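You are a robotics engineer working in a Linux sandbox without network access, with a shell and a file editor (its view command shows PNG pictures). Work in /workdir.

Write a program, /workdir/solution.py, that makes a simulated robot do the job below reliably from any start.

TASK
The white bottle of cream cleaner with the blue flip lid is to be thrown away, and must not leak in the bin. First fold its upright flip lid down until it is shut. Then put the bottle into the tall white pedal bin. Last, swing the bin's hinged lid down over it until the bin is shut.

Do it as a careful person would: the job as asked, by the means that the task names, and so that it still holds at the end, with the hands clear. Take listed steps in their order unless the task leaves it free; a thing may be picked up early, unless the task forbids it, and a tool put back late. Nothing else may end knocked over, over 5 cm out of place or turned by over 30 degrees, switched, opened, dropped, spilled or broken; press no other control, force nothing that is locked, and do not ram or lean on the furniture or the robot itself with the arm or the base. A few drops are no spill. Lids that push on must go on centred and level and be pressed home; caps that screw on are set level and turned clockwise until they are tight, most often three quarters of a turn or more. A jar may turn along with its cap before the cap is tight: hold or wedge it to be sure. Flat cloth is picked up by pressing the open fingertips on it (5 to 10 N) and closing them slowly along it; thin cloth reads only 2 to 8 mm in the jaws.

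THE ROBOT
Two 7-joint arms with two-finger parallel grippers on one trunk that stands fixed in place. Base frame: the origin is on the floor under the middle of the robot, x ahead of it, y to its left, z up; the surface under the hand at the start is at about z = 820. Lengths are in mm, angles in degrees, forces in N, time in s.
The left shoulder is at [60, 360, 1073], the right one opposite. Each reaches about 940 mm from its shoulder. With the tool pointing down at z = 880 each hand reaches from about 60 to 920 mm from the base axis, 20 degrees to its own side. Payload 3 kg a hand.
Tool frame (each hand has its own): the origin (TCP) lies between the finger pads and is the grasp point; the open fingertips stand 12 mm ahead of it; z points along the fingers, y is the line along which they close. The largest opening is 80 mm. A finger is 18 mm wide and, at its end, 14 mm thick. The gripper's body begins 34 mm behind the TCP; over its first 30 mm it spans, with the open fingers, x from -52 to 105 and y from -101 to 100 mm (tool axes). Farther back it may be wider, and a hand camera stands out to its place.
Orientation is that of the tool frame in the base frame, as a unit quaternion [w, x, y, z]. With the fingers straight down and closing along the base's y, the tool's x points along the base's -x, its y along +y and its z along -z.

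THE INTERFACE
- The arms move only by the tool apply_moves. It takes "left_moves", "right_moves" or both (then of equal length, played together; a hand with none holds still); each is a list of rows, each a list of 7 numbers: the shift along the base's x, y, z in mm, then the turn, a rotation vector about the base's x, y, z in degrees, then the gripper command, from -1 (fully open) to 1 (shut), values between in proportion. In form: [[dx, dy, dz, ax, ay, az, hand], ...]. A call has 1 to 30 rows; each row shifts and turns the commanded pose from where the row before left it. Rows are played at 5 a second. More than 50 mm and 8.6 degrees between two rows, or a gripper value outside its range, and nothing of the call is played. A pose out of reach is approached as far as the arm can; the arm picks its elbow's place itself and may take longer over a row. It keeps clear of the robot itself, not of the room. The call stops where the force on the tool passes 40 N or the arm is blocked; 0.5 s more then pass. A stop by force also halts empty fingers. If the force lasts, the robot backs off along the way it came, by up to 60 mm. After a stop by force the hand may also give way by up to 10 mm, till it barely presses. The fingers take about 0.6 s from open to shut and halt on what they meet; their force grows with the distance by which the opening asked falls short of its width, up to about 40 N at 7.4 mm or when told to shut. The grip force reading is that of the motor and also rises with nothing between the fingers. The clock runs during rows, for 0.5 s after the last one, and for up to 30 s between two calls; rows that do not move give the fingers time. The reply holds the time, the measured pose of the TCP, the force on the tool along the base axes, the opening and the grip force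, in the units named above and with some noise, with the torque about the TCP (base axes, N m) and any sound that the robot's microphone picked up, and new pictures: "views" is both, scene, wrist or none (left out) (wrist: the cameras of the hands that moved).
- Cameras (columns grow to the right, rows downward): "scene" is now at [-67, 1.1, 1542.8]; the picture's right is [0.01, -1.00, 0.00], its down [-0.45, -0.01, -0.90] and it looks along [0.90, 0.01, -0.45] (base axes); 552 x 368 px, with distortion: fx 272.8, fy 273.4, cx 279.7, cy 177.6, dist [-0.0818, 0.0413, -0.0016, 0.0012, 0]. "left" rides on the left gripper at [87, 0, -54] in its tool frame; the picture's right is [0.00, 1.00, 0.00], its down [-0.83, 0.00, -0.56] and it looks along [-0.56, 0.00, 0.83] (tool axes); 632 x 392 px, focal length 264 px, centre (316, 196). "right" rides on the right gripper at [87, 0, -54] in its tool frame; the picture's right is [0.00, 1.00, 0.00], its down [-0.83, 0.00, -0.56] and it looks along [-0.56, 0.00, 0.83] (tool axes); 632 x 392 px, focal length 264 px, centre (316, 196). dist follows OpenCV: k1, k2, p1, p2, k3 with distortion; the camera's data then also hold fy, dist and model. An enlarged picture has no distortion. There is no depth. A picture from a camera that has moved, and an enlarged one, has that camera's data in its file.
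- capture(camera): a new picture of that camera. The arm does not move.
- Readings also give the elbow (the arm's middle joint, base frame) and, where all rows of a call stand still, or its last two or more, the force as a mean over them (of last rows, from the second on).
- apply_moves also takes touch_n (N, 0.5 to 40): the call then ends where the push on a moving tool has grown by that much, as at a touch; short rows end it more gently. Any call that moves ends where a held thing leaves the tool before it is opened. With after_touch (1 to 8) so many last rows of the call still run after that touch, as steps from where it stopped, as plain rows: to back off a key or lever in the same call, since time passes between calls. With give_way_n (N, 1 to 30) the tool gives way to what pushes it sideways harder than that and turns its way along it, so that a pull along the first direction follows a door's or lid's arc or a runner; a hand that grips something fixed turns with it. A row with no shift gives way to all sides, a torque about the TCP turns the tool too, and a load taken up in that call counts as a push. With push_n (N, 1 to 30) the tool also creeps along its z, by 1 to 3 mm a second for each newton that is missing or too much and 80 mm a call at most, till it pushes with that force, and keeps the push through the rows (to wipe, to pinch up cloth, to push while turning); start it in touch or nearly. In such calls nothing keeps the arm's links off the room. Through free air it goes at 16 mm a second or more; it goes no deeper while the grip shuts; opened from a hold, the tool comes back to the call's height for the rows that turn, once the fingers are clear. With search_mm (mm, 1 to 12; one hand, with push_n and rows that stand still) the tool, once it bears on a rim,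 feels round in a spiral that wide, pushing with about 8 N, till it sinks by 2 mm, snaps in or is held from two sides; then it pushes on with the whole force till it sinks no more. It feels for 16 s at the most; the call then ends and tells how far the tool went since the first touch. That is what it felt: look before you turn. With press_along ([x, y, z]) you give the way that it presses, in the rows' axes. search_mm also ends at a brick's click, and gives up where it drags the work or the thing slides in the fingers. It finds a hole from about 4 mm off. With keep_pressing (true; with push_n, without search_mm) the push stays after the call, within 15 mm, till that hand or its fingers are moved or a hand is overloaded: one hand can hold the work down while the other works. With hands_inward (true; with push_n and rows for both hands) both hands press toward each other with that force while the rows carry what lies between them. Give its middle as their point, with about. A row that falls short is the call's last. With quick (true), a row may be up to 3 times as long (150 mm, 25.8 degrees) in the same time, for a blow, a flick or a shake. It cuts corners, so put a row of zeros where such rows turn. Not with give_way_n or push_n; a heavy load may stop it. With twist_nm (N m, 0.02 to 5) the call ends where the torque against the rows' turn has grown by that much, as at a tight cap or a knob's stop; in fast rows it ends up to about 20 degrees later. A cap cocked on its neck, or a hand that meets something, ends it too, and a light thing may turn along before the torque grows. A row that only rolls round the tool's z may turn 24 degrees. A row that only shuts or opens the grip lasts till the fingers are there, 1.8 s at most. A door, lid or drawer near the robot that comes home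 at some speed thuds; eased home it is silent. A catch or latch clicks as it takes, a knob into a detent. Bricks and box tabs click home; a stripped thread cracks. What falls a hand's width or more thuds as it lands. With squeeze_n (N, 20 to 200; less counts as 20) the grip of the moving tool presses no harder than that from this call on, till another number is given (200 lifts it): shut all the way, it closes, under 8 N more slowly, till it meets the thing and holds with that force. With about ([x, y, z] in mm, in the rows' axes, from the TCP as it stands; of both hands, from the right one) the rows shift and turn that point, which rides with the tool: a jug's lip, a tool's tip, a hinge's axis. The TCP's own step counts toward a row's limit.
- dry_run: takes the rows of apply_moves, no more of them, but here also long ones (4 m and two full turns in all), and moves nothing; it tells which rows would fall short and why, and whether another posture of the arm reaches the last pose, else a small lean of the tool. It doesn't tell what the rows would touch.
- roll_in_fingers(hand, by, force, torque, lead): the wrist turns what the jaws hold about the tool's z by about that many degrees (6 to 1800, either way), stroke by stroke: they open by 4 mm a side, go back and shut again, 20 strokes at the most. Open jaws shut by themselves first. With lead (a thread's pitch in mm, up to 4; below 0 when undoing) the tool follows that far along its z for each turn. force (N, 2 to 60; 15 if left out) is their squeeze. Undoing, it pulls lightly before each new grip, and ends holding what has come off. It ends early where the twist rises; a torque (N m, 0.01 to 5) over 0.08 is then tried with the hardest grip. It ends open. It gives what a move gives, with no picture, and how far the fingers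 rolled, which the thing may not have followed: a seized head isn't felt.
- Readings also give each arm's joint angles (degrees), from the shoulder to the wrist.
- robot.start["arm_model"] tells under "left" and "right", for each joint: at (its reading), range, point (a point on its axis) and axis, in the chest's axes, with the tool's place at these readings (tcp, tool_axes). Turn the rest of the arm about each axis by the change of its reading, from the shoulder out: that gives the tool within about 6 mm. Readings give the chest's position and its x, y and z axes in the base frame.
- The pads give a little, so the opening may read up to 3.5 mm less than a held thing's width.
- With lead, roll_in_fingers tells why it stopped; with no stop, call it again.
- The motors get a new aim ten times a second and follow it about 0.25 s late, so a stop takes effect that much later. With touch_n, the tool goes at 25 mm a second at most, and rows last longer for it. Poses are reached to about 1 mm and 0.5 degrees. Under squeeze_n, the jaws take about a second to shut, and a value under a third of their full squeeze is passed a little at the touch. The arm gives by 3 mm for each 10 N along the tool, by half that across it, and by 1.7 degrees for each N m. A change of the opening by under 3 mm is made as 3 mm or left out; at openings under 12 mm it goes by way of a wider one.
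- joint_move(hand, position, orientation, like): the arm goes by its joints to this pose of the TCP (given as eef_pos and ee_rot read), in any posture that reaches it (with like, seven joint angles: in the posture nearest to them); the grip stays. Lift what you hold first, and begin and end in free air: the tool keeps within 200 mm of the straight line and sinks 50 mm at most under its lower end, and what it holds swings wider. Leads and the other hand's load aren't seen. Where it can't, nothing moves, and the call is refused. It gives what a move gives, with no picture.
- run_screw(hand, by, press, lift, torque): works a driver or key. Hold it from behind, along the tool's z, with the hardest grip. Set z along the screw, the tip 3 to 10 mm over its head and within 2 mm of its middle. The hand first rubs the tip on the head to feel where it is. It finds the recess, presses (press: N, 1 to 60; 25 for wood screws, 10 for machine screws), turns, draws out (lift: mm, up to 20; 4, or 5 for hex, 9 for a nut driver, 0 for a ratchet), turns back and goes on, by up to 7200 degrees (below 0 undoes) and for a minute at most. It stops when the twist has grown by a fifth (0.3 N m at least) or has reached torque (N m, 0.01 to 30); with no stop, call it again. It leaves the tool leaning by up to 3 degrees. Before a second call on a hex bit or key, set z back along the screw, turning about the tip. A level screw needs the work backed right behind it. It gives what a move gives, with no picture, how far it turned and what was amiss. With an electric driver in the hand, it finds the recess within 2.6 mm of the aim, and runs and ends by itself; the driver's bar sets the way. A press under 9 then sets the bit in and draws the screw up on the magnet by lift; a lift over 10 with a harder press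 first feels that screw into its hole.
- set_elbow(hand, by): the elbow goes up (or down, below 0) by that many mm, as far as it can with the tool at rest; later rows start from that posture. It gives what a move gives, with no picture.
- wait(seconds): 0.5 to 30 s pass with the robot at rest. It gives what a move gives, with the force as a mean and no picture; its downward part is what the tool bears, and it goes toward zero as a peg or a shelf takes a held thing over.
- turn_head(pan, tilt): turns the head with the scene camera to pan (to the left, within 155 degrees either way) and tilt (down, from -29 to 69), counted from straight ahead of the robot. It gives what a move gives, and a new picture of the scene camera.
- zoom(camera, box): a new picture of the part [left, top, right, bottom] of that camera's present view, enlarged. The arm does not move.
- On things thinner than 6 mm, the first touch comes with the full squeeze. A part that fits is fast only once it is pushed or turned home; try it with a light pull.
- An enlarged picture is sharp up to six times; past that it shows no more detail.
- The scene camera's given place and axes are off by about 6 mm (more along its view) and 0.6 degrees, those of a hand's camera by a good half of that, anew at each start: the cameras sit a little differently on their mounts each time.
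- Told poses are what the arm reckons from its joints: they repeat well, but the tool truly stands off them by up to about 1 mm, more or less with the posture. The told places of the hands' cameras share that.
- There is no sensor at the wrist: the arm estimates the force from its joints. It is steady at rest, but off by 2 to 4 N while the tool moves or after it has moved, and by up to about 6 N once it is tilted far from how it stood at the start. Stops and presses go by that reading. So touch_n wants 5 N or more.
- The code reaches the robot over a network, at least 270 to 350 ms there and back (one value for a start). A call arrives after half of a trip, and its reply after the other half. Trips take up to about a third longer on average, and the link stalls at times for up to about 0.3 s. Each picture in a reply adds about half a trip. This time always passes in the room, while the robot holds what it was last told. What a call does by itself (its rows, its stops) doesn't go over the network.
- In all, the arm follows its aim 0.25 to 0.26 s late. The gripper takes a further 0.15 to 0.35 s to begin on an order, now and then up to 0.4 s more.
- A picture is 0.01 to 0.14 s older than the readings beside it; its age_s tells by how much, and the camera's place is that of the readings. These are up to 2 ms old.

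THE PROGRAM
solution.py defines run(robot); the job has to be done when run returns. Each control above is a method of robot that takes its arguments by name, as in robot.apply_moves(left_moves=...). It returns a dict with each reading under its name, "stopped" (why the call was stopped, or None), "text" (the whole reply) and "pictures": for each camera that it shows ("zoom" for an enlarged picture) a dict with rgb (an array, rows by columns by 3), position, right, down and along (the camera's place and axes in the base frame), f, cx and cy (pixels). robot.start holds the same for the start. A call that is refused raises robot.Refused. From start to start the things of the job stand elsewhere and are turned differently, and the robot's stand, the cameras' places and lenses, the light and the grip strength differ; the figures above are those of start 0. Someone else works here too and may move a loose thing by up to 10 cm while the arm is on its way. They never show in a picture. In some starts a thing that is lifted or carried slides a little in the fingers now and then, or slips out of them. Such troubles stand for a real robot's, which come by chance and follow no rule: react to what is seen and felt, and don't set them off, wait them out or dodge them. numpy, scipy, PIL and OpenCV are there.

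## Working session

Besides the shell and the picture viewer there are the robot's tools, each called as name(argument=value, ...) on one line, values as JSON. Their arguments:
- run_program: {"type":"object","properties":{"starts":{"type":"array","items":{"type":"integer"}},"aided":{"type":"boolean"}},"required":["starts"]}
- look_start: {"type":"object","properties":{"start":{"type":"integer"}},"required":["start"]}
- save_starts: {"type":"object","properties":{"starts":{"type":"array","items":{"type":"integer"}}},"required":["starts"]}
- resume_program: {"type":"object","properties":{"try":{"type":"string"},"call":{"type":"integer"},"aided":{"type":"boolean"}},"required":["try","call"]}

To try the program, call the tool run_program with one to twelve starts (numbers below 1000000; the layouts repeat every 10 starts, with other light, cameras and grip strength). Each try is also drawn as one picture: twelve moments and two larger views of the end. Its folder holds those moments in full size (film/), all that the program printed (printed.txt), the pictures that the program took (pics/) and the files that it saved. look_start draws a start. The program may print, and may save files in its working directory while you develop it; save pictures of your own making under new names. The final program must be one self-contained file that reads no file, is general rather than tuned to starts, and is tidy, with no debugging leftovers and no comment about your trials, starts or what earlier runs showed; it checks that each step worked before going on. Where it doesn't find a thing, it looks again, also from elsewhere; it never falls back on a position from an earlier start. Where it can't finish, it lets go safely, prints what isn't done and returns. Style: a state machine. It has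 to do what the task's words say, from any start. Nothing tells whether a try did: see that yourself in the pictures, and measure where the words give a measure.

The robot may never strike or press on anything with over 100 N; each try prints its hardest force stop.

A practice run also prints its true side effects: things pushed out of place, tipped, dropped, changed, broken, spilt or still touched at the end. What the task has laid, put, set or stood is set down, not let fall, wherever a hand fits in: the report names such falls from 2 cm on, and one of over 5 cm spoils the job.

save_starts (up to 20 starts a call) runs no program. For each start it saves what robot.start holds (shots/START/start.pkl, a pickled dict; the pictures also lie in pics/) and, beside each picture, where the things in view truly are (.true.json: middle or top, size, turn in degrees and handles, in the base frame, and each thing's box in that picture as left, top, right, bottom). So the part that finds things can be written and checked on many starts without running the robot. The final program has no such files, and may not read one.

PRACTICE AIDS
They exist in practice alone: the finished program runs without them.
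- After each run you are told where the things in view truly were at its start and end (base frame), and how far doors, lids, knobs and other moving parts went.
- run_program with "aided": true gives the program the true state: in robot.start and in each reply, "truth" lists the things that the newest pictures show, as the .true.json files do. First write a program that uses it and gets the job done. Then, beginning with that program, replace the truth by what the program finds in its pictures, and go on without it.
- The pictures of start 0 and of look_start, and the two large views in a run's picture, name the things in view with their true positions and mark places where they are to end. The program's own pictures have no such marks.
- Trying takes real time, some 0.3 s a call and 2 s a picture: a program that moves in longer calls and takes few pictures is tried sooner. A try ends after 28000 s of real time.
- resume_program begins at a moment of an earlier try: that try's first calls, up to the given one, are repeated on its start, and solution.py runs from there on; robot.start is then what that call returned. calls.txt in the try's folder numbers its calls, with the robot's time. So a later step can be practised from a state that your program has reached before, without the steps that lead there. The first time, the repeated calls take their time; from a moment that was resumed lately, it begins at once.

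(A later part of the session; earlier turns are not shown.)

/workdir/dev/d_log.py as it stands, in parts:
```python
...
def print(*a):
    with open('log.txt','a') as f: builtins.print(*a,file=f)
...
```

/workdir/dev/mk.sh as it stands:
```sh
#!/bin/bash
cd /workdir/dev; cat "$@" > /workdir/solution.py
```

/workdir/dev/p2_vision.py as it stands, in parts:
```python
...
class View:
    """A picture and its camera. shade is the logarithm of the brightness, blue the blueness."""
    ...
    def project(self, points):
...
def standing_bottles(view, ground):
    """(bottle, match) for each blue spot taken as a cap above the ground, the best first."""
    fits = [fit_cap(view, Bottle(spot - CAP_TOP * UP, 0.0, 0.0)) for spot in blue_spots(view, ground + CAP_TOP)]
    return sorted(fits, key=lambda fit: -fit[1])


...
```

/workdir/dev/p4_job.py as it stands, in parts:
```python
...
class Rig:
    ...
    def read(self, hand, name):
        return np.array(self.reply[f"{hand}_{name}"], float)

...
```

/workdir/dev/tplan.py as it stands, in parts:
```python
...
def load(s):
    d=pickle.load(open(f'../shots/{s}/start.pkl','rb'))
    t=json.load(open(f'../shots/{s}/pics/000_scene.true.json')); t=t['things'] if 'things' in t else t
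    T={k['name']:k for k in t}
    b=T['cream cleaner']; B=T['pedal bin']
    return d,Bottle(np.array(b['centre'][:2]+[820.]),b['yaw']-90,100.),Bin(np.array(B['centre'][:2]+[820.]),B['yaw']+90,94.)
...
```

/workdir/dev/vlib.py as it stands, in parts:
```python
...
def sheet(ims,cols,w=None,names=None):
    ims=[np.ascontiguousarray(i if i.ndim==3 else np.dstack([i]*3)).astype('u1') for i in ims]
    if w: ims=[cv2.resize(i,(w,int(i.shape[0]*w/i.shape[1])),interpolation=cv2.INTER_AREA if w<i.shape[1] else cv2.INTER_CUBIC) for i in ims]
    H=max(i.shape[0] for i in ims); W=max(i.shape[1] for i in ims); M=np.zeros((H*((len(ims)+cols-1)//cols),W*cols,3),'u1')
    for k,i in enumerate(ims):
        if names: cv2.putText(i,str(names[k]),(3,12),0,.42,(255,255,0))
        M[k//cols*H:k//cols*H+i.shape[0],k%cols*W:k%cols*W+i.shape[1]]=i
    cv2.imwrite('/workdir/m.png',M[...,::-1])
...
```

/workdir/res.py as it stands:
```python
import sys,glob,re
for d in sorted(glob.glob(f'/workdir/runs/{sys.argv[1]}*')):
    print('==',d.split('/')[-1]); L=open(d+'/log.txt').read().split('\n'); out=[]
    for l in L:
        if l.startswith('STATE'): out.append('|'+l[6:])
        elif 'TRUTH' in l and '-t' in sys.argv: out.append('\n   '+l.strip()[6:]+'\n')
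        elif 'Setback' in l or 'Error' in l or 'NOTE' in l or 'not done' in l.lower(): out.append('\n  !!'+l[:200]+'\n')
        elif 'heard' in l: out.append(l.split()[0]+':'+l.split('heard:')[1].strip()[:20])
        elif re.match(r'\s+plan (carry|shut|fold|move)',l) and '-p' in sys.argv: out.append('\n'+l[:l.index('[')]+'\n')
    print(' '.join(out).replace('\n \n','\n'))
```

run_program(starts=[100,101,102,103,104,105,106,107,108,109], aided=false)

```text
start 100: the program ran to its end; ended at 184 s after 60 calls; force stops 0; side effects: none; picture: runs/027_start100/film.png
truly, at the start (base frame, mm): cream cleaner flip lid middle [629.0, -266.0, 1046.0], turned to 100.0 degrees (shut 0.0, open 150.0); cream cleaner middle [621.0, -292.0, 923.0], turned -17.0 degrees; pedal bin middle [684.0, 177.0, 992.0], turned 5.0 degrees; pedal bin lid middle [671.0, 324.0, 1294.0], turned to 94.0 degrees (shut 0.0, open 94.0)
truly, at the end (base frame, mm): cream cleaner flip lid middle [695.0, 171.0, 1054.0], turned to -0.0 degrees (shut 0.0, open 150.0); cream cleaner middle [695.0, 171.0, 947.0], turned 33.0 degrees; pedal bin middle [684.0, 177.0, 992.0], turned 5.0 degrees; pedal bin lid middle [684.0, 176.0, 1183.0], turned to -0.0 degrees (shut 0.0, open 94.0)
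truly, parts that move: cream cleaner flip lid turns from 0 (shut) to 150 (open) degrees: 100 at the start, -0 to 100 on the way, -0 at the end; pedal bin lid turns from 0 (shut) to 94 (open) degrees: 94 at the start, -0 to 94 on the way, -0 at the end; kitchen scale tare button slides from 0 (shut) to 2 (open) mm: -0 at the start, -0 to -0 on the way, -0 at the end; pedal turns from 0 (shut) to 6 (open) degrees: -0 at the start, -0 to -0 on the way, -0 at the end; top drawer of the left unit slides from 0 (shut) to 635 (open) mm: 0 at the start, 0 to 0 on the way, 0 at the end
Setback in fold_flip_lid: no hand can reach
Setback in fold_flip_lid: no hand can reach
Done.

start 101: the program ran to its end; ended at 173 s after 52 calls; force stops 0; side effects: none; picture: runs/027_start101/film.png
truly, at the start (base frame, mm): cream cleaner flip lid middle [744.0, -149.0, 1046.0], turned to 100.0 degrees (shut 0.0, open 150.0); cream cleaner middle [718.0, -158.0, 923.0], turned -72.0 degrees; pedal bin middle [742.0, 44.0, 992.0], turned -176.0 degrees; pedal bin lid middle [752.0, -104.0, 1294.0], turned to 94.0 degrees (shut 0.0, open 94.0)
truly, at the end (base frame, mm): cream cleaner flip lid middle [757.0, 59.0, 1054.0], turned to -0.0 degrees (shut 0.0, open 150.0); cream cleaner middle [758.0, 60.0, 947.0], turned -60.0 degrees; pedal bin middle [742.0, 44.0, 992.0], turned -176.0 degrees; pedal bin lid middle [742.0, 45.0, 1183.0], turned to -0.0 degrees (shut 0.0, open 94.0)
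truly, parts that move: cream cleaner flip lid turns from 0 (shut) to 150 (open) degrees: 100 at the start, -0 to 100 on the way, -0 at the end; pedal bin lid turns from 0 (shut) to 94 (open) degrees: 94 at the start, -0 to 94 on the way, -0 at the end; kitchen scale tare button slides from 0 (shut) to 2 (open) mm: -0 at the start, -0 to -0 on the way, -0 at the end; pedal turns from 0 (shut) to 6 (open) degrees: -0 at the start, -0 to -0 on the way, -0 at the end; top drawer of the left unit slides from 0 (shut) to 635 (open) mm: 0 at the start, 0 to 0 on the way, 0 at the end
Done.

start 102: the program ran to its end; ended at 103 s after 41 calls; force stops 0; side effects: none; picture: runs/027_start102/film.png
truly, at the start (base frame, mm): cream cleaner flip lid middle [420.0, -313.0, 1046.0], turned to 100.0 degrees (shut 0.0, open 150.0); cream cleaner middle [429.0, -287.0, 923.0], turned 161.0 degrees; pedal bin middle [500.0, 140.0, 992.0], turned -90.0 degrees; pedal bin lid middle [648.0, 140.0, 1294.0], turned to 94.0 degrees (shut 0.0, open 94.0); spice jar middle [875.0, 253.0, 1620.0], turned -82.0 degrees; kettle lid middle [881.0, 545.0, 1035.0], turned to -0.0 degrees (shut 0.0, open 82.0)
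truly, at the end (base frame, mm): cream cleaner flip lid middle [501.0, 140.0, 1054.0], turned to -0.0 degrees (shut 0.0, open 150.0); cream cleaner middle [501.0, 140.0, 947.0], turned 121.0 degrees; pedal bin middle [500.0, 140.0, 992.0], turned -90.0 degrees; pedal bin lid middle [499.0, 140.0, 1183.0], turned to -0.0 degrees (shut 0.0, open 94.0); measuring jug middle [400.0, 505.0, 892.0], turned -90.0 degrees
truly, parts that move: cream cleaner flip lid turns from 0 (shut) to 150 (open) degrees: 100 at the start, -0 to 100 on the way, -0 at the end; pedal bin lid turns from 0 (shut) to 94 (open) degrees: 94 at the start, -0 to 94 on the way, -0 at the end; kettle lid turns from 0 (shut) to 82 (open) degrees: -0 at the start, -0 to -0 on the way, -0 at the end; kitchen scale tare button slides from 0 (shut) to 2 (open) mm: -0 at the start, -0 to -0 on the way, -0 at the end; top drawer of the left unit slides from 0 (shut) to 635 (open) mm: 0 at the start, 0 to 0 on the way, 0 at the end; pedal turns from 0 (shut) to 6 (open) degrees: -0 at the start, -0 to -0 on the way, -0 at the end; rice cooker heat dial turns from 210 (shut) to 0 (open) degrees: 210 at the start, 210 to 210 on the way, 210 at the end
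Done.

start 103: the program ran to its end; ended at 112 s after 42 calls; force stops 0; side effects: none; picture: runs/027_start103/film.png
truly, at the start (base frame, mm): cream cleaner flip lid middle [472.0, -211.0, 1046.0], turned to 100.0 degrees (shut 0.0, open 150.0); cream cleaner middle [491.0, -191.0, 923.0], turned 137.0 degrees; pedal bin middle [500.0, 190.0, 992.0], turned -90.0 degrees; pedal bin lid middle [648.0, 190.0, 1294.0], turned to 94.0 degrees (shut 0.0, open 94.0); saucepan lid middle [632.0, -550.0, 935.0], turned 0.0 degrees; spice jar middle [875.0, 303.0, 1620.0], turned -82.0 degrees; rice cooker lid middle [883.0, 250.0, 1035.0], turned -90.0 degrees; spice jar middle [871.0, 240.0, 1620.0], turned -99.0 degrees
truly, at the end (base frame, mm): cream cleaner flip lid middle [495.0, 202.0, 1054.0], turned to -0.0 degrees (shut 0.0, open 150.0); cream cleaner middle [495.0, 202.0, 947.0], turned -128.0 degrees; pedal bin middle [500.0, 190.0, 992.0], turned -90.0 degrees; pedal bin lid middle [499.0, 190.0, 1183.0], turned to -0.0 degrees (shut 0.0, open 94.0); measuring jug middle [400.0, 555.0, 892.0], turned -90.0 degrees
truly, parts that move: cream cleaner flip lid turns from 0 (shut) to 150 (open) degrees: 100 at the start, -0 to 100 on the way, -0 at the end; pedal bin lid turns from 0 (shut) to 94 (open) degrees: 94 at the start, -0 to 94 on the way, -0 at the end; kitchen scale tare button slides from 0 (shut) to 2 (open) mm: -0 at the start, -0 to -0 on the way, -0 at the end; top drawer of the left unit slides from 0 (shut) to 635 (open) mm: 0 at the start, 0 to 0 on the way, 0 at the end; pedal turns from 0 (shut) to 6 (open) degrees: -0 at the start, -0 to -0 on the way, -0 at the end; rice cooker heat dial turns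 from 210 (shut) to 0 (open) degrees: 210 at the start, 210 to 210 on the way, 210 at the end
Done.

start 104: the program ran to its end; ended at 160 s after 50 calls; force stops 0; side effects: none; picture: runs/027_start104/film.png
truly, at the start (base frame, mm): cream cleaner flip lid middle [716.0, -317.0, 1046.0], turned to 100.0 degrees (shut 0.0, open 150.0); cream cleaner middle [727.0, -292.0, 923.0], turned 156.0 degrees; pedal bin middle [670.0, 237.0, 992.0], turned -96.0 degrees; pedal bin lid middle [817.0, 221.0, 1294.0], turned to 94.0 degrees (shut 0.0, open 94.0)
truly, at the end (base frame, mm): cream cleaner flip lid middle [676.0, 243.0, 1054.0], turned to -0.0 degrees (shut 0.0, open 150.0); cream cleaner middle [676.0, 243.0, 947.0], turned 178.0 degrees; pedal bin middle [670.0, 237.0, 992.0], turned -96.0 degrees; pedal bin lid middle [669.0, 237.0, 1183.0], turned to -0.0 degrees (shut 0.0, open 94.0)
truly, parts that move: cream cleaner flip lid turns from 0 (shut) to 150 (open) degrees: 100 at the start, -0 to 100 on the way, -0 at the end; pedal bin lid turns from 0 (shut) to 94 (open) degrees: 94 at the start, -0 to 94 on the way, -0 at the end; kitchen scale tare button slides from 0 (shut) to 2 (open) mm: -0 at the start, -0 to -0 on the way, -0 at the end; top drawer of the left unit slides from 0 (shut) to 635 (open) mm: 0 at the start, 0 to 0 on the way, 0 at the end; pedal turns from 0 (shut) to 6 (open) degrees: -0 at the start, -0 to -0 on the way, -0 at the end; rice cooker heat dial turns from 210 (shut) to 0 (open) degrees: 210 at the start, 210 to 210 on the way, 210 at the end
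Done.

start 105: the program ran to its end; ended at 126 s after 41 calls; force stops 0; side effects: none; picture: runs/027_start105/film.png
truly, at the start (base frame, mm): cream cleaner flip lid middle [495.0, -189.0, 1046.0], turned to 100.0 degrees (shut 0.0, open 150.0); cream cleaner middle [519.0, -177.0, 923.0], turned 116.0 degrees; pedal bin middle [700.0, 190.0, 992.0], turned -90.0 degrees; pedal bin lid middle [848.0, 190.0, 1294.0], turned to 94.0 degrees (shut 0.0, open 94.0)
truly, at the end (base frame, mm): cream cleaner flip lid middle [710.0, 191.0, 1054.0], turned to -0.0 degrees (shut 0.0, open 150.0); cream cleaner middle [710.0, 191.0, 947.0], turned 116.0 degrees; pedal bin middle [700.0, 190.0, 992.0], turned -90.0 degrees; pedal bin lid middle [699.0, 190.0, 1183.0], turned to -0.0 degrees (shut 0.0, open 94.0)
truly, parts that move: cream cleaner flip lid turns from 0 (shut) to 150 (open) degrees: 100 at the start, -0 to 100 on the way, -0 at the end; pedal bin lid turns from 0 (shut) to 94 (open) degrees: 94 at the start, -0 to 94 on the way, -0 at the end; kitchen scale tare button slides from 0 (shut) to 2 (open) mm: -0 at the start, -0 to -0 on the way, -0 at the end; pedal turns from 0 (shut) to 6 (open) degrees: -0 at the start, -0 to -0 on the way, -0 at the end; rice cooker heat dial turns from 210 (shut) to 0 (open) degrees: 210 at the start, 210 to 210 on the way, 210 at the end
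Done.

start 106: the program ran to its end; ended at 109 s after 41 calls; force stops 0; side effects: none; picture: runs/027_start106/film.png
truly, at the start (base frame, mm): cream cleaner flip lid middle [717.0, -219.0, 1046.0], turned to 100.0 degrees (shut 0.0, open 150.0); cream cleaner middle [696.0, -202.0, 923.0], turned -129.0 degrees; pedal bin middle [680.0, 86.0, 992.0], turned -11.0 degrees; pedal bin lid middle [707.0, 231.0, 1294.0], turned to 94.0 degrees (shut 0.0, open 94.0)
truly, at the end (base frame, mm): cream cleaner flip lid middle [682.0, 100.0, 1054.0], turned to -0.0 degrees (shut 0.0, open 150.0); cream cleaner middle [681.0, 100.0, 947.0], turned 9.0 degrees; pedal bin middle [680.0, 86.0, 992.0], turned -11.0 degrees; pedal bin lid middle [680.0, 85.0, 1183.0], turned to -0.0 degrees (shut 0.0, open 94.0)
truly, parts that move: cream cleaner flip lid turns from 0 (shut) to 150 (open) degrees: 100 at the start, -0 to 100 on the way, -0 at the end; pedal bin lid turns from 0 (shut) to 94 (open) degrees: 94 at the start, -0 to 94 on the way, -0 at the end; pedal turns from 0 (shut) to 6 (open) degrees: -0 at the start, -0 to -0 on the way, -0 at the end; kitchen scale tare button slides from 0 (shut) to 2 (open) mm: -0 at the start, -0 to -0 on the way, -0 at the end; top drawer of the left unit slides from 0 (shut) to 635 (open) mm: 0 at the start, 0 to 0 on the way, 0 at the end; rice cooker heat dial turns from 210 (shut) to 0 (open) degrees: 210 at the start, 210 to 210 on the way, 210 at the end
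Done.

start 107: the program ran to its end; ended at 111 s after 41 calls; force stops 0; side effects: none; picture: runs/027_start107/film.png
truly, at the start (base frame, mm): cream cleaner flip lid middle [459.0, -282.0, 1046.0], turned to 100.0 degrees (shut 0.0, open 150.0); cream cleaner middle [476.0, -260.0, 923.0], turned 142.0 degrees; pedal bin middle [484.0, 119.0, 992.0], turned 176.0 degrees; pedal bin lid middle [475.0, -29.0, 1294.0], turned to 94.0 degrees (shut 0.0, open 94.0)
truly, at the end (base frame, mm): cream cleaner flip lid middle [483.0, 131.0, 1054.0], turned to -0.0 degrees (shut 0.0, open 150.0); cream cleaner middle [484.0, 131.0, 947.0], turned -132.0 degrees; pedal bin middle [484.0, 119.0, 992.0], turned 176.0 degrees; pedal bin lid middle [484.0, 120.0, 1183.0], turned to -0.0 degrees (shut 0.0, open 94.0)
truly, parts that move: cream cleaner flip lid turns from 0 (shut) to 150 (open) degrees: 100 at the start, -0 to 100 on the way, -0 at the end; pedal bin lid turns from 0 (shut) to 94 (open) degrees: 94 at the start, -0 to 94 on the way, -0 at the end; kitchen scale tare button slides from 0 (shut) to 2 (open) mm: -0 at the start, -0 to -0 on the way, -0 at the end; top drawer of the left unit slides from 0 (shut) to 635 (open) mm: 0 at the start, 0 to 0 on the way, 0 at the end; pedal turns from 0 (shut) to 6 (open) degrees: -0 at the start, -0 to -0 on the way, -0 at the end; rice cooker heat dial turns from 210 (shut) to 0 (open) degrees: 210 at the start, 210 to 210 on the way, 210 at the end
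Done.

start 108: the program ran to its end; ended at 113 s after 42 calls; force stops 0; side effects: none; picture: runs/027_start108/film.png
truly, at the start (base frame, mm): cream cleaner flip lid middle [396.0, -29.0, 1046.0], turned to 100.0 degrees (shut 0.0, open 150.0); cream cleaner middle [413.0, -51.0, 923.0], turned 38.0 degrees; pedal bin middle [550.0, 140.0, 992.0], turned -90.0 degrees; pedal bin lid middle [698.0, 140.0, 1294.0], turned to 94.0 degrees (shut 0.0, open 94.0)
truly, at the end (base frame, mm): cream cleaner flip lid middle [551.0, 147.0, 1054.0], turned to -0.0 degrees (shut 0.0, open 150.0); cream cleaner middle [551.0, 148.0, 947.0], turned 27.0 degrees; pedal bin middle [550.0, 140.0, 992.0], turned -90.0 degrees; pedal bin lid middle [549.0, 140.0, 1183.0], turned to -0.0 degrees (shut 0.0, open 94.0); measuring jug middle [450.0, 505.0, 892.0], turned -90.0 degrees
truly, parts that move: cream cleaner flip lid turns from 0 (shut) to 150 (open) degrees: 100 at the start, -0 to 100 on the way, -0 at the end; pedal bin lid turns from 0 (shut) to 94 (open) degrees: 94 at the start, -0 to 94 on the way, -0 at the end; pedal turns from 0 (shut) to 6 (open) degrees: -0 at the start, -0 to -0 on the way, -0 at the end; kitchen scale tare button slides from 0 (shut) to 2 (open) mm: -0 at the start, -0 to -0 on the way, -0 at the end; rice cooker heat dial turns from 210 (shut) to 0 (open) degrees: 210 at the start, 210 to 210 on the way, 210 at the end
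Done.

start 109: the program ran to its end; ended at 111 s after 40 calls; force stops 0; side effects: none; picture: runs/027_start109/film.png
truly, at the start (base frame, mm): cream cleaner flip lid middle [467.0, -176.0, 1046.0], turned to 100.0 degrees (shut 0.0, open 150.0); cream cleaner middle [492.0, -186.0, 923.0], turned 69.0 degrees; pedal bin middle [600.0, 140.0, 992.0], turned -90.0 degrees; pedal bin lid middle [748.0, 140.0, 1294.0], turned to 94.0 degrees (shut 0.0, open 94.0)
truly, at the end (base frame, mm): cream cleaner flip lid middle [606.0, 152.0, 1054.0], turned to -0.0 degrees (shut 0.0, open 150.0); cream cleaner middle [606.0, 152.0, 947.0], turned 144.0 degrees; pedal bin middle [600.0, 140.0, 992.0], turned -90.0 degrees; pedal bin lid middle [599.0, 140.0, 1183.0], turned to -0.0 degrees (shut 0.0, open 94.0)
truly, parts that move: cream cleaner flip lid turns from 0 (shut) to 150 (open) degrees: 100 at the start, -0 to 100 on the way, -0 at the end; pedal bin lid turns from 0 (shut) to 94 (open) degrees: 94 at the start, -0 to 94 on the way, -0 at the end; kitchen scale tare button slides from 0 (shut) to 2 (open) mm: -0 at the start, -0 to -0 on the way, -0 at the end; pedal turns from 0 (shut) to 6 (open) degrees: -0 at the start, -0 to -0 on the way, -0 at the end; rice cooker heat dial turns from 210 (shut) to 0 (open) degrees: 210 at the start, 210 to 210 on the way, 210 at the end
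Done.
```

```bash
cd /workdir/dev; mkdir -p keep; cp /workdir/solution.py keep/solution_027.py; cat tplan.py
```

```text
import sys,time,pickle,json
exec(open('p1_base.py').read()); exec(open('p2_vision.py').read()); exec(open('p3_plan.py').read())
np.set_printoptions(precision=0,suppress=True,linewidth=170)
def load(s):
    d=pickle.load(open(f'../shots/{s}/start.pkl','rb'))
    t=json.load(open(f'../shots/{s}/pics/000_scene.true.json')); t=t['things'] if 'things' in t else t
    T={k['name']:k for k in t}
    b=T['cream cleaner']; B=T['pedal bin']
    return d,Bottle(np.array(b['centre'][:2]+[820.]),b['yaw']-90,100.),Bin(np.array(B['centre'][:2]+[820.]),B['yaw']+90,94.)
def planners(d,bot,bn):
    ch={h:Chain(d,h) for h in SIDE}; Q={}
    for h in SIDE:
        q=np.radians([d[h+'_joint angles']]); p0=make_pose(d[h+'_eef_pos'],0.)
        for k in np.linspace(0,1,12):
            p=(p0+k*(rest_pose(h)-p0))[None]; q,_=ch[h].follow(q,p[:,:3],pose_axes(p))
        Q[h]=q
    out={}
    for h in SIDE:
        o='left' if h=='right' else 'right'
        body=ch[o].body(Q[o])[0]; idx=[1, 4, 7, 10, 13, 19, 32, 36, 37, 42, 45]
        other=np.c_[body[idx],ch[o].radii[idx]+50]
        out[h]=Planner(h,ch[h],Q[h][0],rest_pose(h),Room(bn,bot,other),np.random.default_rng(0))
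    return out
def show(tag,p,t0,full=False):
    print(f'  {tag:6s}{p.hand:6s} cost {p.cost:5.1f} fault {p.fault:6.1f} t {time.time()-t0:.1f}',' '.join(f'{n}:{l.room.min():.0f}' for n,l in p.legs.items()),p.settings)
    if full:
        for n,l in p.legs.items(): print('       ',n,l.poses[-1],np.degrees(l.q))
if __name__=='__main__':
  for s in map(int,sys.argv[2:]):
    d,bot,bn=load(s); P=planners(d,bot,bn); print('layout',s)
    for h,p in P.items():
        for k,f in dict(f=lambda:p.fold(bot),v=p.view_of_bin,c=lambda:p.carry(bot),s=p.shut_bin).items():
            if k not in sys.argv[1]: continue
            p.room.bottle=None if k=='s' else bot
            t0=time.time(); pl=f(); show(k,pl,t0,'F' in sys.argv[1] and pl.feasible)
            if pl.feasible and 'r' in sys.argv[1]:
                t0=time.time(); l=pl.legs['start']; show(' route',p.route(l.poses[-1],posture=l.q),t0)
```

View /workdir/runs/027_start100/film.png

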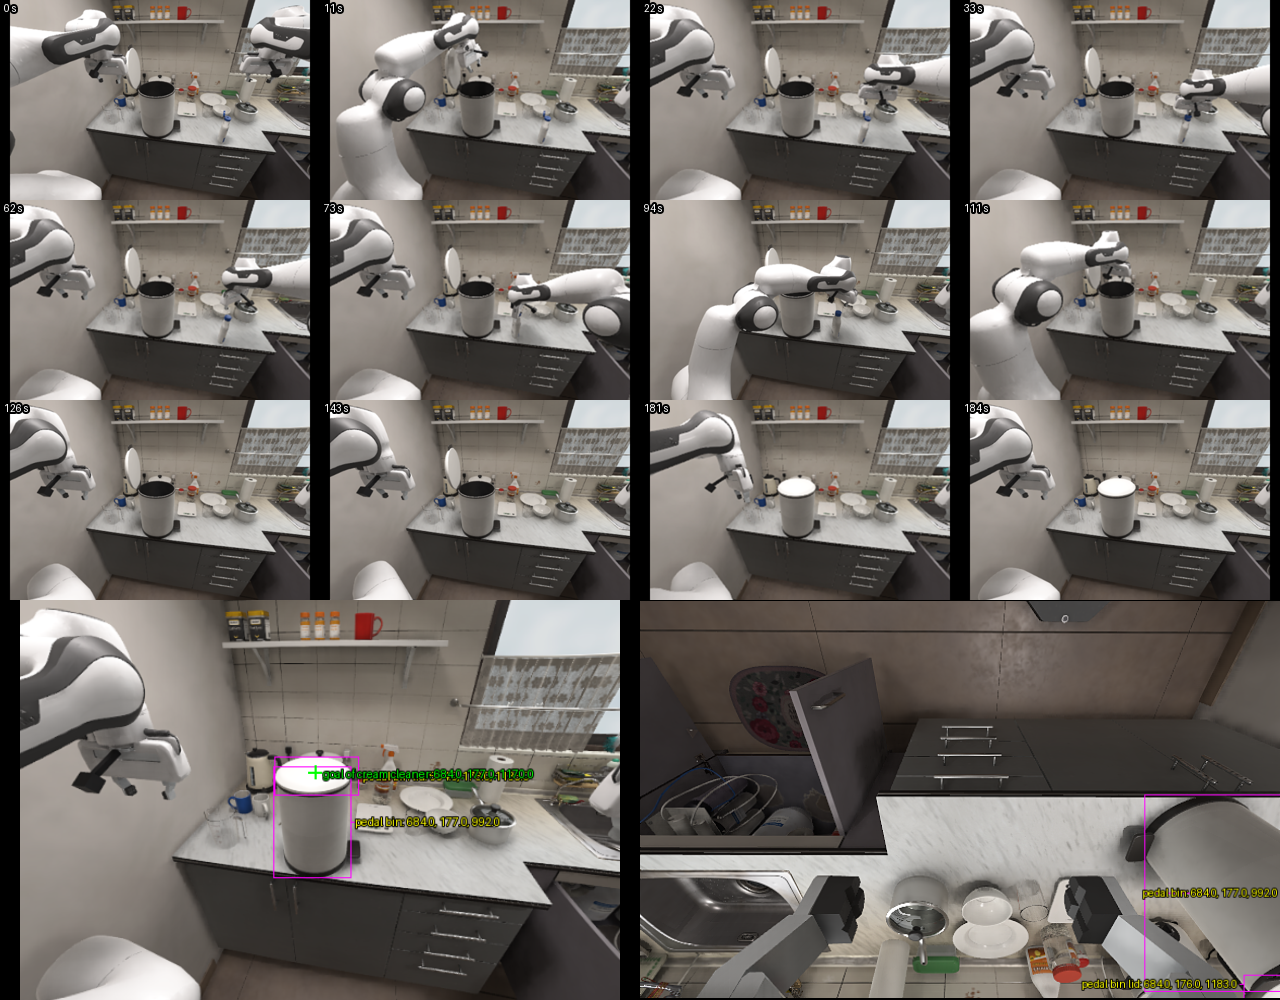

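```bash
cd /workdir/dev; ./mk.sh p1_base.py p2_vision.py p3_plan.py p4_job.py d_log.py; cat /workdir/runs/027_start100/calls.txt | cut -c1-220 | head -40
```

```text
1 1.8 s apply_moves
2 4.9 s apply_moves
3 5.2 s capture
4 5.8 s zoom
5 10.7 s apply_moves
6 11.0 s capture
7 16.6 s apply_moves
8 17.0 s capture
9 17.7 s zoom
10 22.3 s apply_moves
11 22.6 s capture
12 25.8 s apply_moves
13 27.6 s apply_moves
14 29.6 s apply_moves
15 33.1 s apply_moves
16 36.3 s apply_moves
17 37.8 s apply_moves
18 39.4 s apply_moves
19 39.8 s capture
20 62.2 s apply_moves
21 62.6 s capture
22 65.8 s apply_moves
23 67.4 s apply_moves
24 69.4 s apply_moves
25 71.7 s apply_moves
26 73.1 s apply_moves
27 74.8 s apply_moves
28 75.1 s capture
29 84.0 s apply_moves
30 89.7 s apply_moves
31 90.1 s capture
32 94.1 s apply_moves
33 94.5 s capture
34 96.5 s apply_moves
35 98.0 s apply_moves
36 104.0 s apply_moves
37 106.3 s apply_moves
38 108.0 s apply_moves
39 111.1 s apply_moves
40 114.9 s apply_moves
```

run_program(starts=[100], aided=true)

```text
start 100: the program ran to its end; ended at 143 s after 50 calls; force stops 0; side effects: none; picture: runs/028_start100/film.png
truly, at the start (base frame, mm): cream cleaner flip lid middle [629.0, -266.0, 1046.0], turned to 100.0 degrees (shut 0.0, open 150.0); cream cleaner middle [621.0, -292.0, 923.0], turned -17.0 degrees; pedal bin middle [684.0, 177.0, 992.0], turned 5.0 degrees; pedal bin lid middle [671.0, 324.0, 1294.0], turned to 94.0 degrees (shut 0.0, open 94.0)
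truly, at the end (base frame, mm): cream cleaner flip lid middle [690.0, 164.0, 1054.0], turned to -0.0 degrees (shut 0.0, open 150.0); cream cleaner middle [690.0, 164.0, 947.0], turned -2.0 degrees; pedal bin middle [684.0, 177.0, 992.0], turned 5.0 degrees; pedal bin lid middle [684.0, 176.0, 1183.0], turned to -0.0 degrees (shut 0.0, open 94.0)
truly, parts that move: cream cleaner flip lid turns from 0 (shut) to 150 (open) degrees: 100 at the start, -0 to 100 on the way, -0 at the end; pedal bin lid turns from 0 (shut) to 94 (open) degrees: 94 at the start, -0 to 94 on the way, -0 at the end; kitchen scale tare button slides from 0 (shut) to 2 (open) mm: -0 at the start, -0 to -0 on the way, -0 at the end; pedal turns from 0 (shut) to 6 (open) degrees: -0 at the start, -0 to -0 on the way, -0 at the end; top drawer of the left unit slides from 0 (shut) to 635 (open) mm: 0 at the start, 0 to 0 on the way, 0 at the end; rice cooker heat dial turns from 210 (shut) to 0 (open) degrees: 210 at the start, 210 to 210 on the way, 210 at the end
```

```bash
cd /workdir/dev; tail -22 /workdir/runs/027_start100/calls.txt | tr '\n' ';'; ls /workdir/runs/027_start100/pics | tr '\n' ' '; cat /workdir/runs/028_start100/log.txt | grep -v "^  #" | cut -c1-200 | tail -50
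```

```text
39 111.1 s apply_moves;40 114.9 s apply_moves;41 115.2 s capture;42 125.8 s apply_moves;43 126.1 s capture;44 126.7 s zoom;45 131.7 s apply_moves;46 132.1 s capture;47 142.7 s apply_moves;48 143.1 s capture;49 143.6 s zoom;50 148.6 s apply_moves;51 148.9 s capture;52 157.6 s apply_moves;53 158.9 s apply_moves;54 160.8 s apply_moves;55 166.5 s apply_moves;56 171.7 s apply_moves;57 172.9 s apply_moves;58 180.9 s apply_moves;59 183.1 s apply_moves;60 183.4 s capture;000_left.json 000_left.png 000_right.json 000_right.png 000_scene.json 000_scene.png 003_scene.json 003_scene.png 004_zoom.json 004_zoom.png 007_left.json 007_left.png 010_scene.json 010_scene.png 011_zoom.json 011_zoom.png 014_right.json 014_right.png 025_right.json 025_right.png 028_right.json 028_right.png 037_right.json 037_right.png 042_left.json 042_left.png 044_scene.json 044_scene.png 054_left.json 054_left.png 057_scene.json 057_scene.png 058_zoom.json 058_zoom.png 060_left.json 060_left.png 063_scene.json 063_scene.png 064_zoom.json 064_zoom.png 066_left.json 066_left.png 078_scene.json 078_scene.png STATE draw_back
        TRUTH bottle [621.0, -292.0, 923.0] tilt 0 flip 100.0 bin [684.0, 177.0] 5.0 lid 94.0
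    EST |
STATE find_bin
    EST | [678.2 181.3 820. ] 95.0 94.0
STATE look_into_bin
    plan view_of_bin left cost 12.0 fault 0.0 t 0.1 start:52 [72, -6, 15, 235] q [0, 15, 15, 67, 12, 94, 87]
    plan route left cost 2.0 fault 0.0 t 0.9 route:50  q [0, 15, 15, 67, 12, 94, 87]
    plan route left cost 1.9 fault 0.0 t 0.8 route:48  q [8, -53, -12, 127, -10, 105, -2]
    EST | [681.9 175.5 820. ] 94.5 94.0
STATE find_bottle
    EST [ 626.3 -293.7  820. ] 254 102 | [681.9 175.5 820. ] 94.5 94.0
STATE fold_flip_lid
    plan fold right cost 2.7 fault 0.0 t 0.8 start:165 reach:99 sweep:93 press:81 leave:109 [-1, 0, 0] q [2, 1, 4, 108, 0, 70, 7]
    plan fold right cost 1.2 fault 0.0 t 0.7 start:165 reach:100 sweep:93 press:81 leave:109 [-1, 0, 0] q [3, 0, 4, 109, 0, 70, 7]
        TRUTH bottle [621.0, -292.0, 923.0] tilt 0 flip 18.3 bin [684.0, 177.0] 5.0 lid 94.0
        TRUTH bottle [621.0, -292.0, 923.0] tilt 0 flip -0.0 bin [684.0, 177.0] 5.0 lid 94.0
    EST [ 621.9 -291.6  820. ] 253 0 | [681.9 175.5 820. ] 94.5 94.0
STATE choose_hand
    plan carry right cost 56.8 fault 5.6 t 4.5 start:150 reach:49 lift:71 over:16 lower:-2 leave:5 [0, 0, -59, 15, 66, -37, 40, 78, 240, 185, 34, 47, 12, 116, 23, 56, 8, -5, 5, -3, 3] q [4, -3, 9, 117
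    plan carry left cost 100.6 fault 108.6 t 5.2 start:101 reach:49 lift:67 over:13 lower:3 leave:8 [0, 0, -49, 16, 37, -144, 73, 110, 162, 230, 21, -56, 11, 55, 34, -41, 7, 11, -2, 19, 3] q [45, 60, 
    plan carry left cost 16.7 fault 0.0 t 4.5 start:72 reach:48 lift:38 over:24 lower:11 leave:11 [29, 212, 42, 5, 133, -59, -4, 53, 228, 164, 50, -28, 5, 55, 22, -60, -2, 4, 0, 4, 0] q [24, 38, 24, 5
    EST [ 621.9 -291.6  820. ] 253 0 | [681.9 175.5 820. ] 94.5 94.0
STATE move_bottle
    plan move_over right cost 2.7 fault 0.0 t 0.8 start:153 reach:48 lift:62 lower:30 leave:71 [37, 0, 54] q [3, 1, 4, 110, 0, 69, -31]
    plan move_over right cost 1.9 fault 0.0 t 0.7 start:153 reach:48 lift:62 lower:30 leave:71 [37, 0, 54] q [3, 1, 4, 110, 0, 69, -31]
        TRUTH bottle [652.0, -81.0, 933.0] tilt 0 flip -0.0 bin [684.0, 177.0] 5.0 lid 94.0
        TRUTH bottle [652.0, -81.0, 923.0] tilt 0 flip -0.0 bin [684.0, 177.0] 5.0 lid 94.0
    plan carry left cost 12.3 fault 0.0 t 3.5 start:25 reach:25 lift:26 over:24 lower:11 leave:11 [0, 0, -16, 6, 133, -28, -14, 51, 232, 154, 48, -23, 6, 61, 27, -56, 1, 5, 0, 4, 0] q [28, 30, 14, 71,
    EST [651.7 -79.5 820. ] 307 1 | [681.9 175.5 820. ] 94.5 94.0
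STATE put_in_bin
    plan route left cost 4.5 fault 0.0 t 0.9 route:25  q [28, 30, 14, 71, -9, 74, 25]
    plan carry left cost 9.2 fault 0.0 t 2.0 start:25 reach:25 lift:26 over:24 lower:11 leave:11 [0, 0, -17, 6, 133, -29, -14, 51, 233, 151, 47, -32, 6, 62, 27, -56, 1, 5, 0, 4, 0] q [27, 30, 14, 71, 
        TRUTH bottle [690.0, 164.0, 956.0] tilt 0 flip -0.0 bin [684.0, 177.0] 5.0 lid 94.0
        TRUTH bottle [690.0, 164.0, 947.0] tilt 0 flip -0.0 bin [684.0, 177.0] 5.0 lid 94.0
    EST [681.9 175.5 844. ] 307 0 | [681.9 175.5 820. ] 94.5 94.0
STATE look_into_bin
    plan view_of_bin left cost 10.6 fault 0.0 t 0.1 start:83 [-51, 15, 15, 241] q [20, 25, 10, 49, -26, 113, -30]
    EST [689.  165.5 844. ] 265 0 | [682.1 178.8 820. ] 94.5 94.0
STATE shut_bin
    plan shut_bin left cost 6.6 fault 0.0 t 2.1 start:54 reach:31 swing:11 settle:7 leave:28 [0, 8, 0, 30, 0, 1, 64, 5, 7] q [-2, -2, 5, 68, 0, 84, -170]
    plan route left cost 1.9 fault 0.0 t 0.7 route:49  q [-2, -2, 5, 68, 0, 84, -170]
        TRUTH bottle [690.0, 164.0, 947.0] tilt 0 flip -0.0 bin [684.0, 177.0] 5.0 lid 5.5
        TRUTH bottle [690.0, 164.0, 947.0] tilt 0 flip -0.0 bin [684.0, 177.0] 5.0 lid -0.0
    plan route left cost 3.7 fault 0.0 t 1.3 route:59  q [-17, -51, 0, 127, 0, 103, -17]
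    EST [689.  165.5 844. ] 265 0 | [682.1 178.8 820. ] 94.5 94.0
STATE find_bin
    EST [689.  165.5 844. ] 265 0 | [682.1 178.8 820. ] 94.5 0.0
Done.
```

```bash
cd /workdir/dev; cat > e20.py <<'E'
exec(open('vlib.py').read())
from PIL import Image
ims=[];names=[]
for n in ('054_left','060_left','066_left'):
    j=json.load(open(f'/workdir/runs/027_start100/pics/{n}.json')); 
    rgb=np.array(Image.open(f'/workdir/runs/027_start100/pics/{n}.png').convert('RGB'))
    if n=='054_left': print({k:v for k,v in j.items() if k!='text'})
    j['rgb']=rgb
    v=View(j)
    fits=standing_bottles(v,844.)
    print(n,[(b.foot,round(b.facing),round(b.flip),round(m,2)) for b,m in fits])
    c=v.project(fits[0][0].cap).astype(int)
    ims+= [cv2.resize(rgb,(316*1,196)),cv2.resize(rgb[c[1]-25:c[1]+24,c[0]-40:c[0]+39],(316,196),interpolation=cv2.INTER_NEAREST),cv2.resize(((v.blue+1)*127)[c[1]-25:c[1]+24,c[0]-40:c[0]+39],(316,196),interpolation=cv2.INTER_NEAREST)]
sheet(ims,3)
E
python3 e20.py
```

```text
{'position': [640.4, 109.2, 1386.5], 'right': [-0.9304, 0.3602, -0.0685], 'down': [0.3208, 0.8901, 0.3236], 'along': [0.1774, 0.2791, -0.9437], 'f': 264.3, 'cx': 316.0, 'cy': 196.0, 'age_s': 0.037}
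054_left [(array([695.9, 168.9, 844. ]), 300, 5, np.float64(0.95)), (array([816. , 408.1, 844. ]), 226, 28, np.float64(0.68))]
060_left [(array([695.6, 168.8, 844. ]), 300, 3, np.float64(0.96)), (array([814.7, 410.2, 844. ]), 10, 0, np.float64(0.68))]
066_left [(array([691.7, 172.2, 844. ]), 299, 0, np.float64(0.95))]
```

View /workdir/m.png

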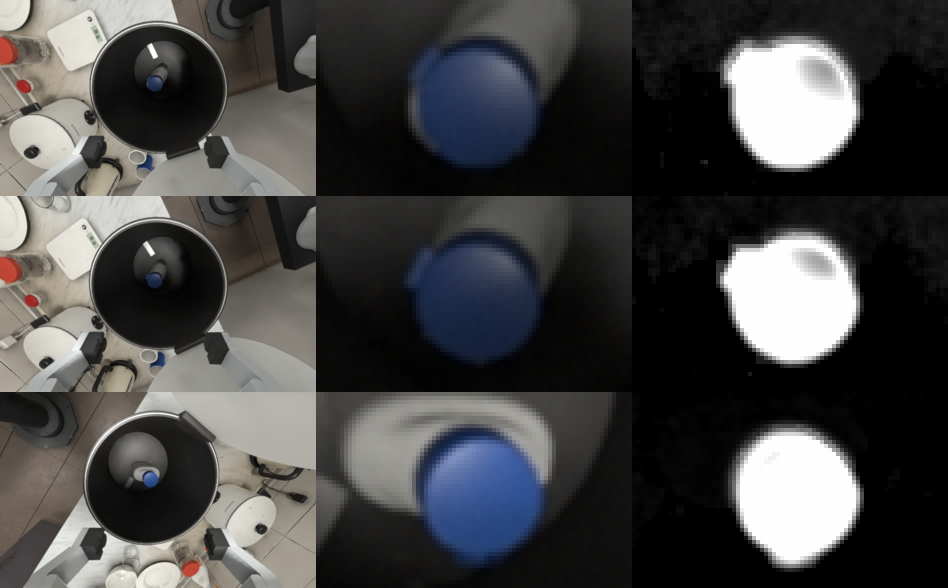

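```bash
cd /workdir/dev; cat e14.py; ls /workdir/runs | sed 's/_start.*//' | uniq -c | tr '\n' ' '; grep -l "flip" /workdir/runs/00*/*.txt /workdir/runs/01[0-2]*/*.txt 2>/dev/null | head -30; ls /workdir/runs/027_start100; python3 /workdir/res.py 026 | cut -c1-400 | tail -70
```

```text
exec(open('/workdir/dev/vlib.py').read())
from collections import defaultdict
R=defaultdict(list)
for s in shots(sys.argv[1],cam=('left','right')):
    if 'cream cleaner' not in s['truth']: continue
    T=s['truth']; b=tbot(T); v=wview(s)
    g=844. if s['state']=='look_into_bin' else 820.
    fits=standing_bottles(v,g)
    here=abs(b.foot[2]-g)<5
    for f,m in fits:
        ok=here and length(f.foot-b.foot)<15
        R[(s['state'],ok)].append((round(m,2),nm(s),round(length(f.foot-b.foot),1),round(f.flip-b.flip)))
    if here and not any(length(f.foot-b.foot)<15 for f,m in fits): print('MISS',nm(s))
for k,v in R.items():
    v.sort(reverse=not k[1]); print(k,len(v),[tuple(map(str,x)) for x in v[:3]], *( ['maxerr',max(x[2] for x in v),max(abs(x[3]) for x in v)] if k[1] else []))
      2 002       1 003       1 004       1 005       6 006       1 007       4 008       1 009       1 010       2 011       1 012       2 013       8 014       1 015       1 016       2 017      10 018       1 019       1 020      12 021       1 022       1 023       1 024       1 025      12 026      10 027       1 028 /workdir/runs/002_start2/printed.txt
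/workdir/runs/002_start7/printed.txt
/workdir/runs/003_start2/printed.txt
/workdir/runs/006_start12/printed.txt
/workdir/runs/006_start13/printed.txt
/workdir/runs/006_start2/printed.txt
/workdir/runs/006_start22/printed.txt
/workdir/runs/006_start3/printed.txt
/workdir/runs/006_start9/printed.txt
/workdir/runs/007_start3/log.txt
/workdir/runs/008_start12/log.txt
/workdir/runs/008_start19/log.txt
/workdir/runs/008_start2/log.txt
/workdir/runs/008_start9/log.txt
/workdir/runs/009_start3/log.txt
calls.txt
film
film.png
pics
printed.txt
solution.py

== 026_start47
|draw_back |find_bin |look_into_bin |find_bottle |fold_flip_lid #19:click |choose_hand |put_in_bin 
  !!NOTE drop at row 8 of 59 [ 314.  -139.1 1314. ]
 #29:thud 
  !!Setback in put_in_bin: the bottle slipped out
 |get_clear |find_bin |look_into_bin 
  !!NOTE {'name': 'cream cleaner', 'centre': [275.0, 89.0, 23.0], 'size': [80.0, 46.0, 205.0], 'yaw': -168.0, 'tilt': 90, 'foot_top_z': [0.0, 46.0]} {'name': 'cream cleaner flip lid', 'centre': [254.0, 19
  !!Not done: the flip lid is not shut; the bottle is not in the bin; the bin is not shut

== 026_start48
|draw_back |find_bin |look_into_bin |find_bottle |fold_flip_lid #19:click |choose_hand |put_in_bin 
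  !!NOTE drop at row 23 of 29 [ 560.2  145.1 1124.2]
  !!Setback in put_in_bin: the bottle slipped out
 |get_clear |find_bin |look_into_bin 
  !!NOTE {'name': 'cream cleaner', 'centre': [411.0, -48.0, 923.0], 'size': [80.0, 46.0, 205.0], 'yaw': 39.0, 'tilt': 0, 'foot_top_z': [820.0, 1025.0]} {'name': 'cream cleaner flip lid', 'centre': [411.0,
  !!Not done: the flip lid is not shut; the bottle is not in the bin; the bin is not shut

== 026_start49
|draw_back |find_bin |look_into_bin |find_bottle |fold_flip_lid #19:click |choose_hand |put_in_bin 
  !!NOTE drop at row 11 of 31 [ 526.4  -56.5 1398. ]
  !!Setback in put_in_bin: the bottle slipped out
 |get_clear |find_bin |look_into_bin 
  !!NOTE {'name': 'cream cleaner', 'centre': [492.0, -185.0, 923.0], 'size': [80.0, 46.0, 205.0], 'yaw': 70.0, 'tilt': 0, 'foot_top_z': [820.0, 1025.0]} {'name': 'cream cleaner flip lid', 'centre': [492.0
  !!Not done: the flip lid is not shut; the bottle is not in the bin; the bin is not shut

== 026_start50
|draw_back |find_bin |look_into_bin |find_bottle |fold_flip_lid #19:click |choose_hand |move_bottle |put_in_bin 
  !!NOTE drop at row 14 of 29 [ 622.   106.1 1391.7]
 #40:thud 
  !!Setback in put_in_bin: the bottle slipped out
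 |get_clear |find_bin |look_into_bin 
  !!NOTE {'name': 'cream cleaner', 'centre': [649.0, 146.0, 947.0], 'size': [80.0, 46.0, 205.0], 'yaw': -71.0, 'tilt': 0, 'foot_top_z': [844.0, 1049.0]} {'name': 'cream cleaner flip lid', 'centre': [649.0
  !!Not done: the flip lid is not shut; the bottle is not in the bin; the bin is not shut

== 026_start51
|draw_back |find_bin |look_into_bin |find_bottle |fold_flip_lid #19:click |choose_hand |move_bottle |put_in_bin 
  !!NOTE drop at row 9 of 38 [ 563.7 -154.1 1360.2]
 #39:thud 
  !!Setback in put_in_bin: the bottle slipped out
 |get_clear |find_bin |look_into_bin 
  !!NOTE {'name': 'cream cleaner', 'centre': [639.0, 79.0, 23.0], 'size': [80.0, 46.0, 205.0], 'yaw': -16.0, 'tilt': 90, 'foot_top_z': [-2.0, 47.0]} {'name': 'cream cleaner flip lid', 'centre': [669.0, 18
  !!Not done: the flip lid is not shut; the bottle is not in the bin; the bin is not shut

== 026_start52
|draw_back |find_bin |look_into_bin |find_bottle |fold_flip_lid #19:click |choose_hand |put_in_bin 
  !!NOTE drop at row 6 of 27 [ 429.3 -186.  1303.9]
  !!Setback in put_in_bin: the bottle slipped out
 |get_clear |find_bin |look_into_bin 
  !!NOTE {'name': 'cream cleaner', 'centre': [428.0, -287.0, 923.0], 'size': [80.0, 46.0, 205.0], 'yaw': 165.0, 'tilt': 0, 'foot_top_z': [820.0, 1025.0]} {'name': 'cream cleaner flip lid', 'centre': [428.
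  !!Not done: the flip lid is not shut; the bottle is not in the bin; the bin is not shut

== 026_start53
|draw_back |find_bin |look_into_bin |find_bottle |fold_flip_lid #19:click |choose_hand |put_in_bin 
  !!NOTE drop at row 18 of 28 [ 496.8  191.9 1202.5]
 #29:thud 
  !!Setback in put_in_bin: the bottle slipped out
 |get_clear |find_bin |look_into_bin 
  !!NOTE {'name': 'cream cleaner', 'centre': [489.0, 252.0, 948.0], 'size': [80.0, 46.0, 205.0], 'yaw': -155.0, 'tilt': 16, 'foot_top_z': [843.0, 1053.0]} {'name': 'cream cleaner flip lid', 'centre': [476
  !!Not done: the flip lid is not shut; the bottle is not in the bin; the bin is not shut

== 026_start55
|draw_back |find_bin |look_into_bin |find_bottle |fold_flip_lid #19:click |choose_hand |put_in_bin 
  !!NOTE drop at row 7 of 33 [ 528.7  -18.4 1328.1]
 #29:thud 
  !!Setback in put_in_bin: the bottle slipped out
 |get_clear |find_bin |look_into_bin 
  !!NOTE {'name': 'cream cleaner', 'centre': [676.0, 28.0, 852.0], 'size': [80.0, 46.0, 205.0], 'yaw': 88.0, 'tilt': 85, 'foot_top_z': [819.0, 884.0]} {'name': 'cream cleaner flip lid', 'centre': [783.0, 
  !!Not done: the flip lid is not shut; the bottle is not in the bin; the bin is not shut
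```

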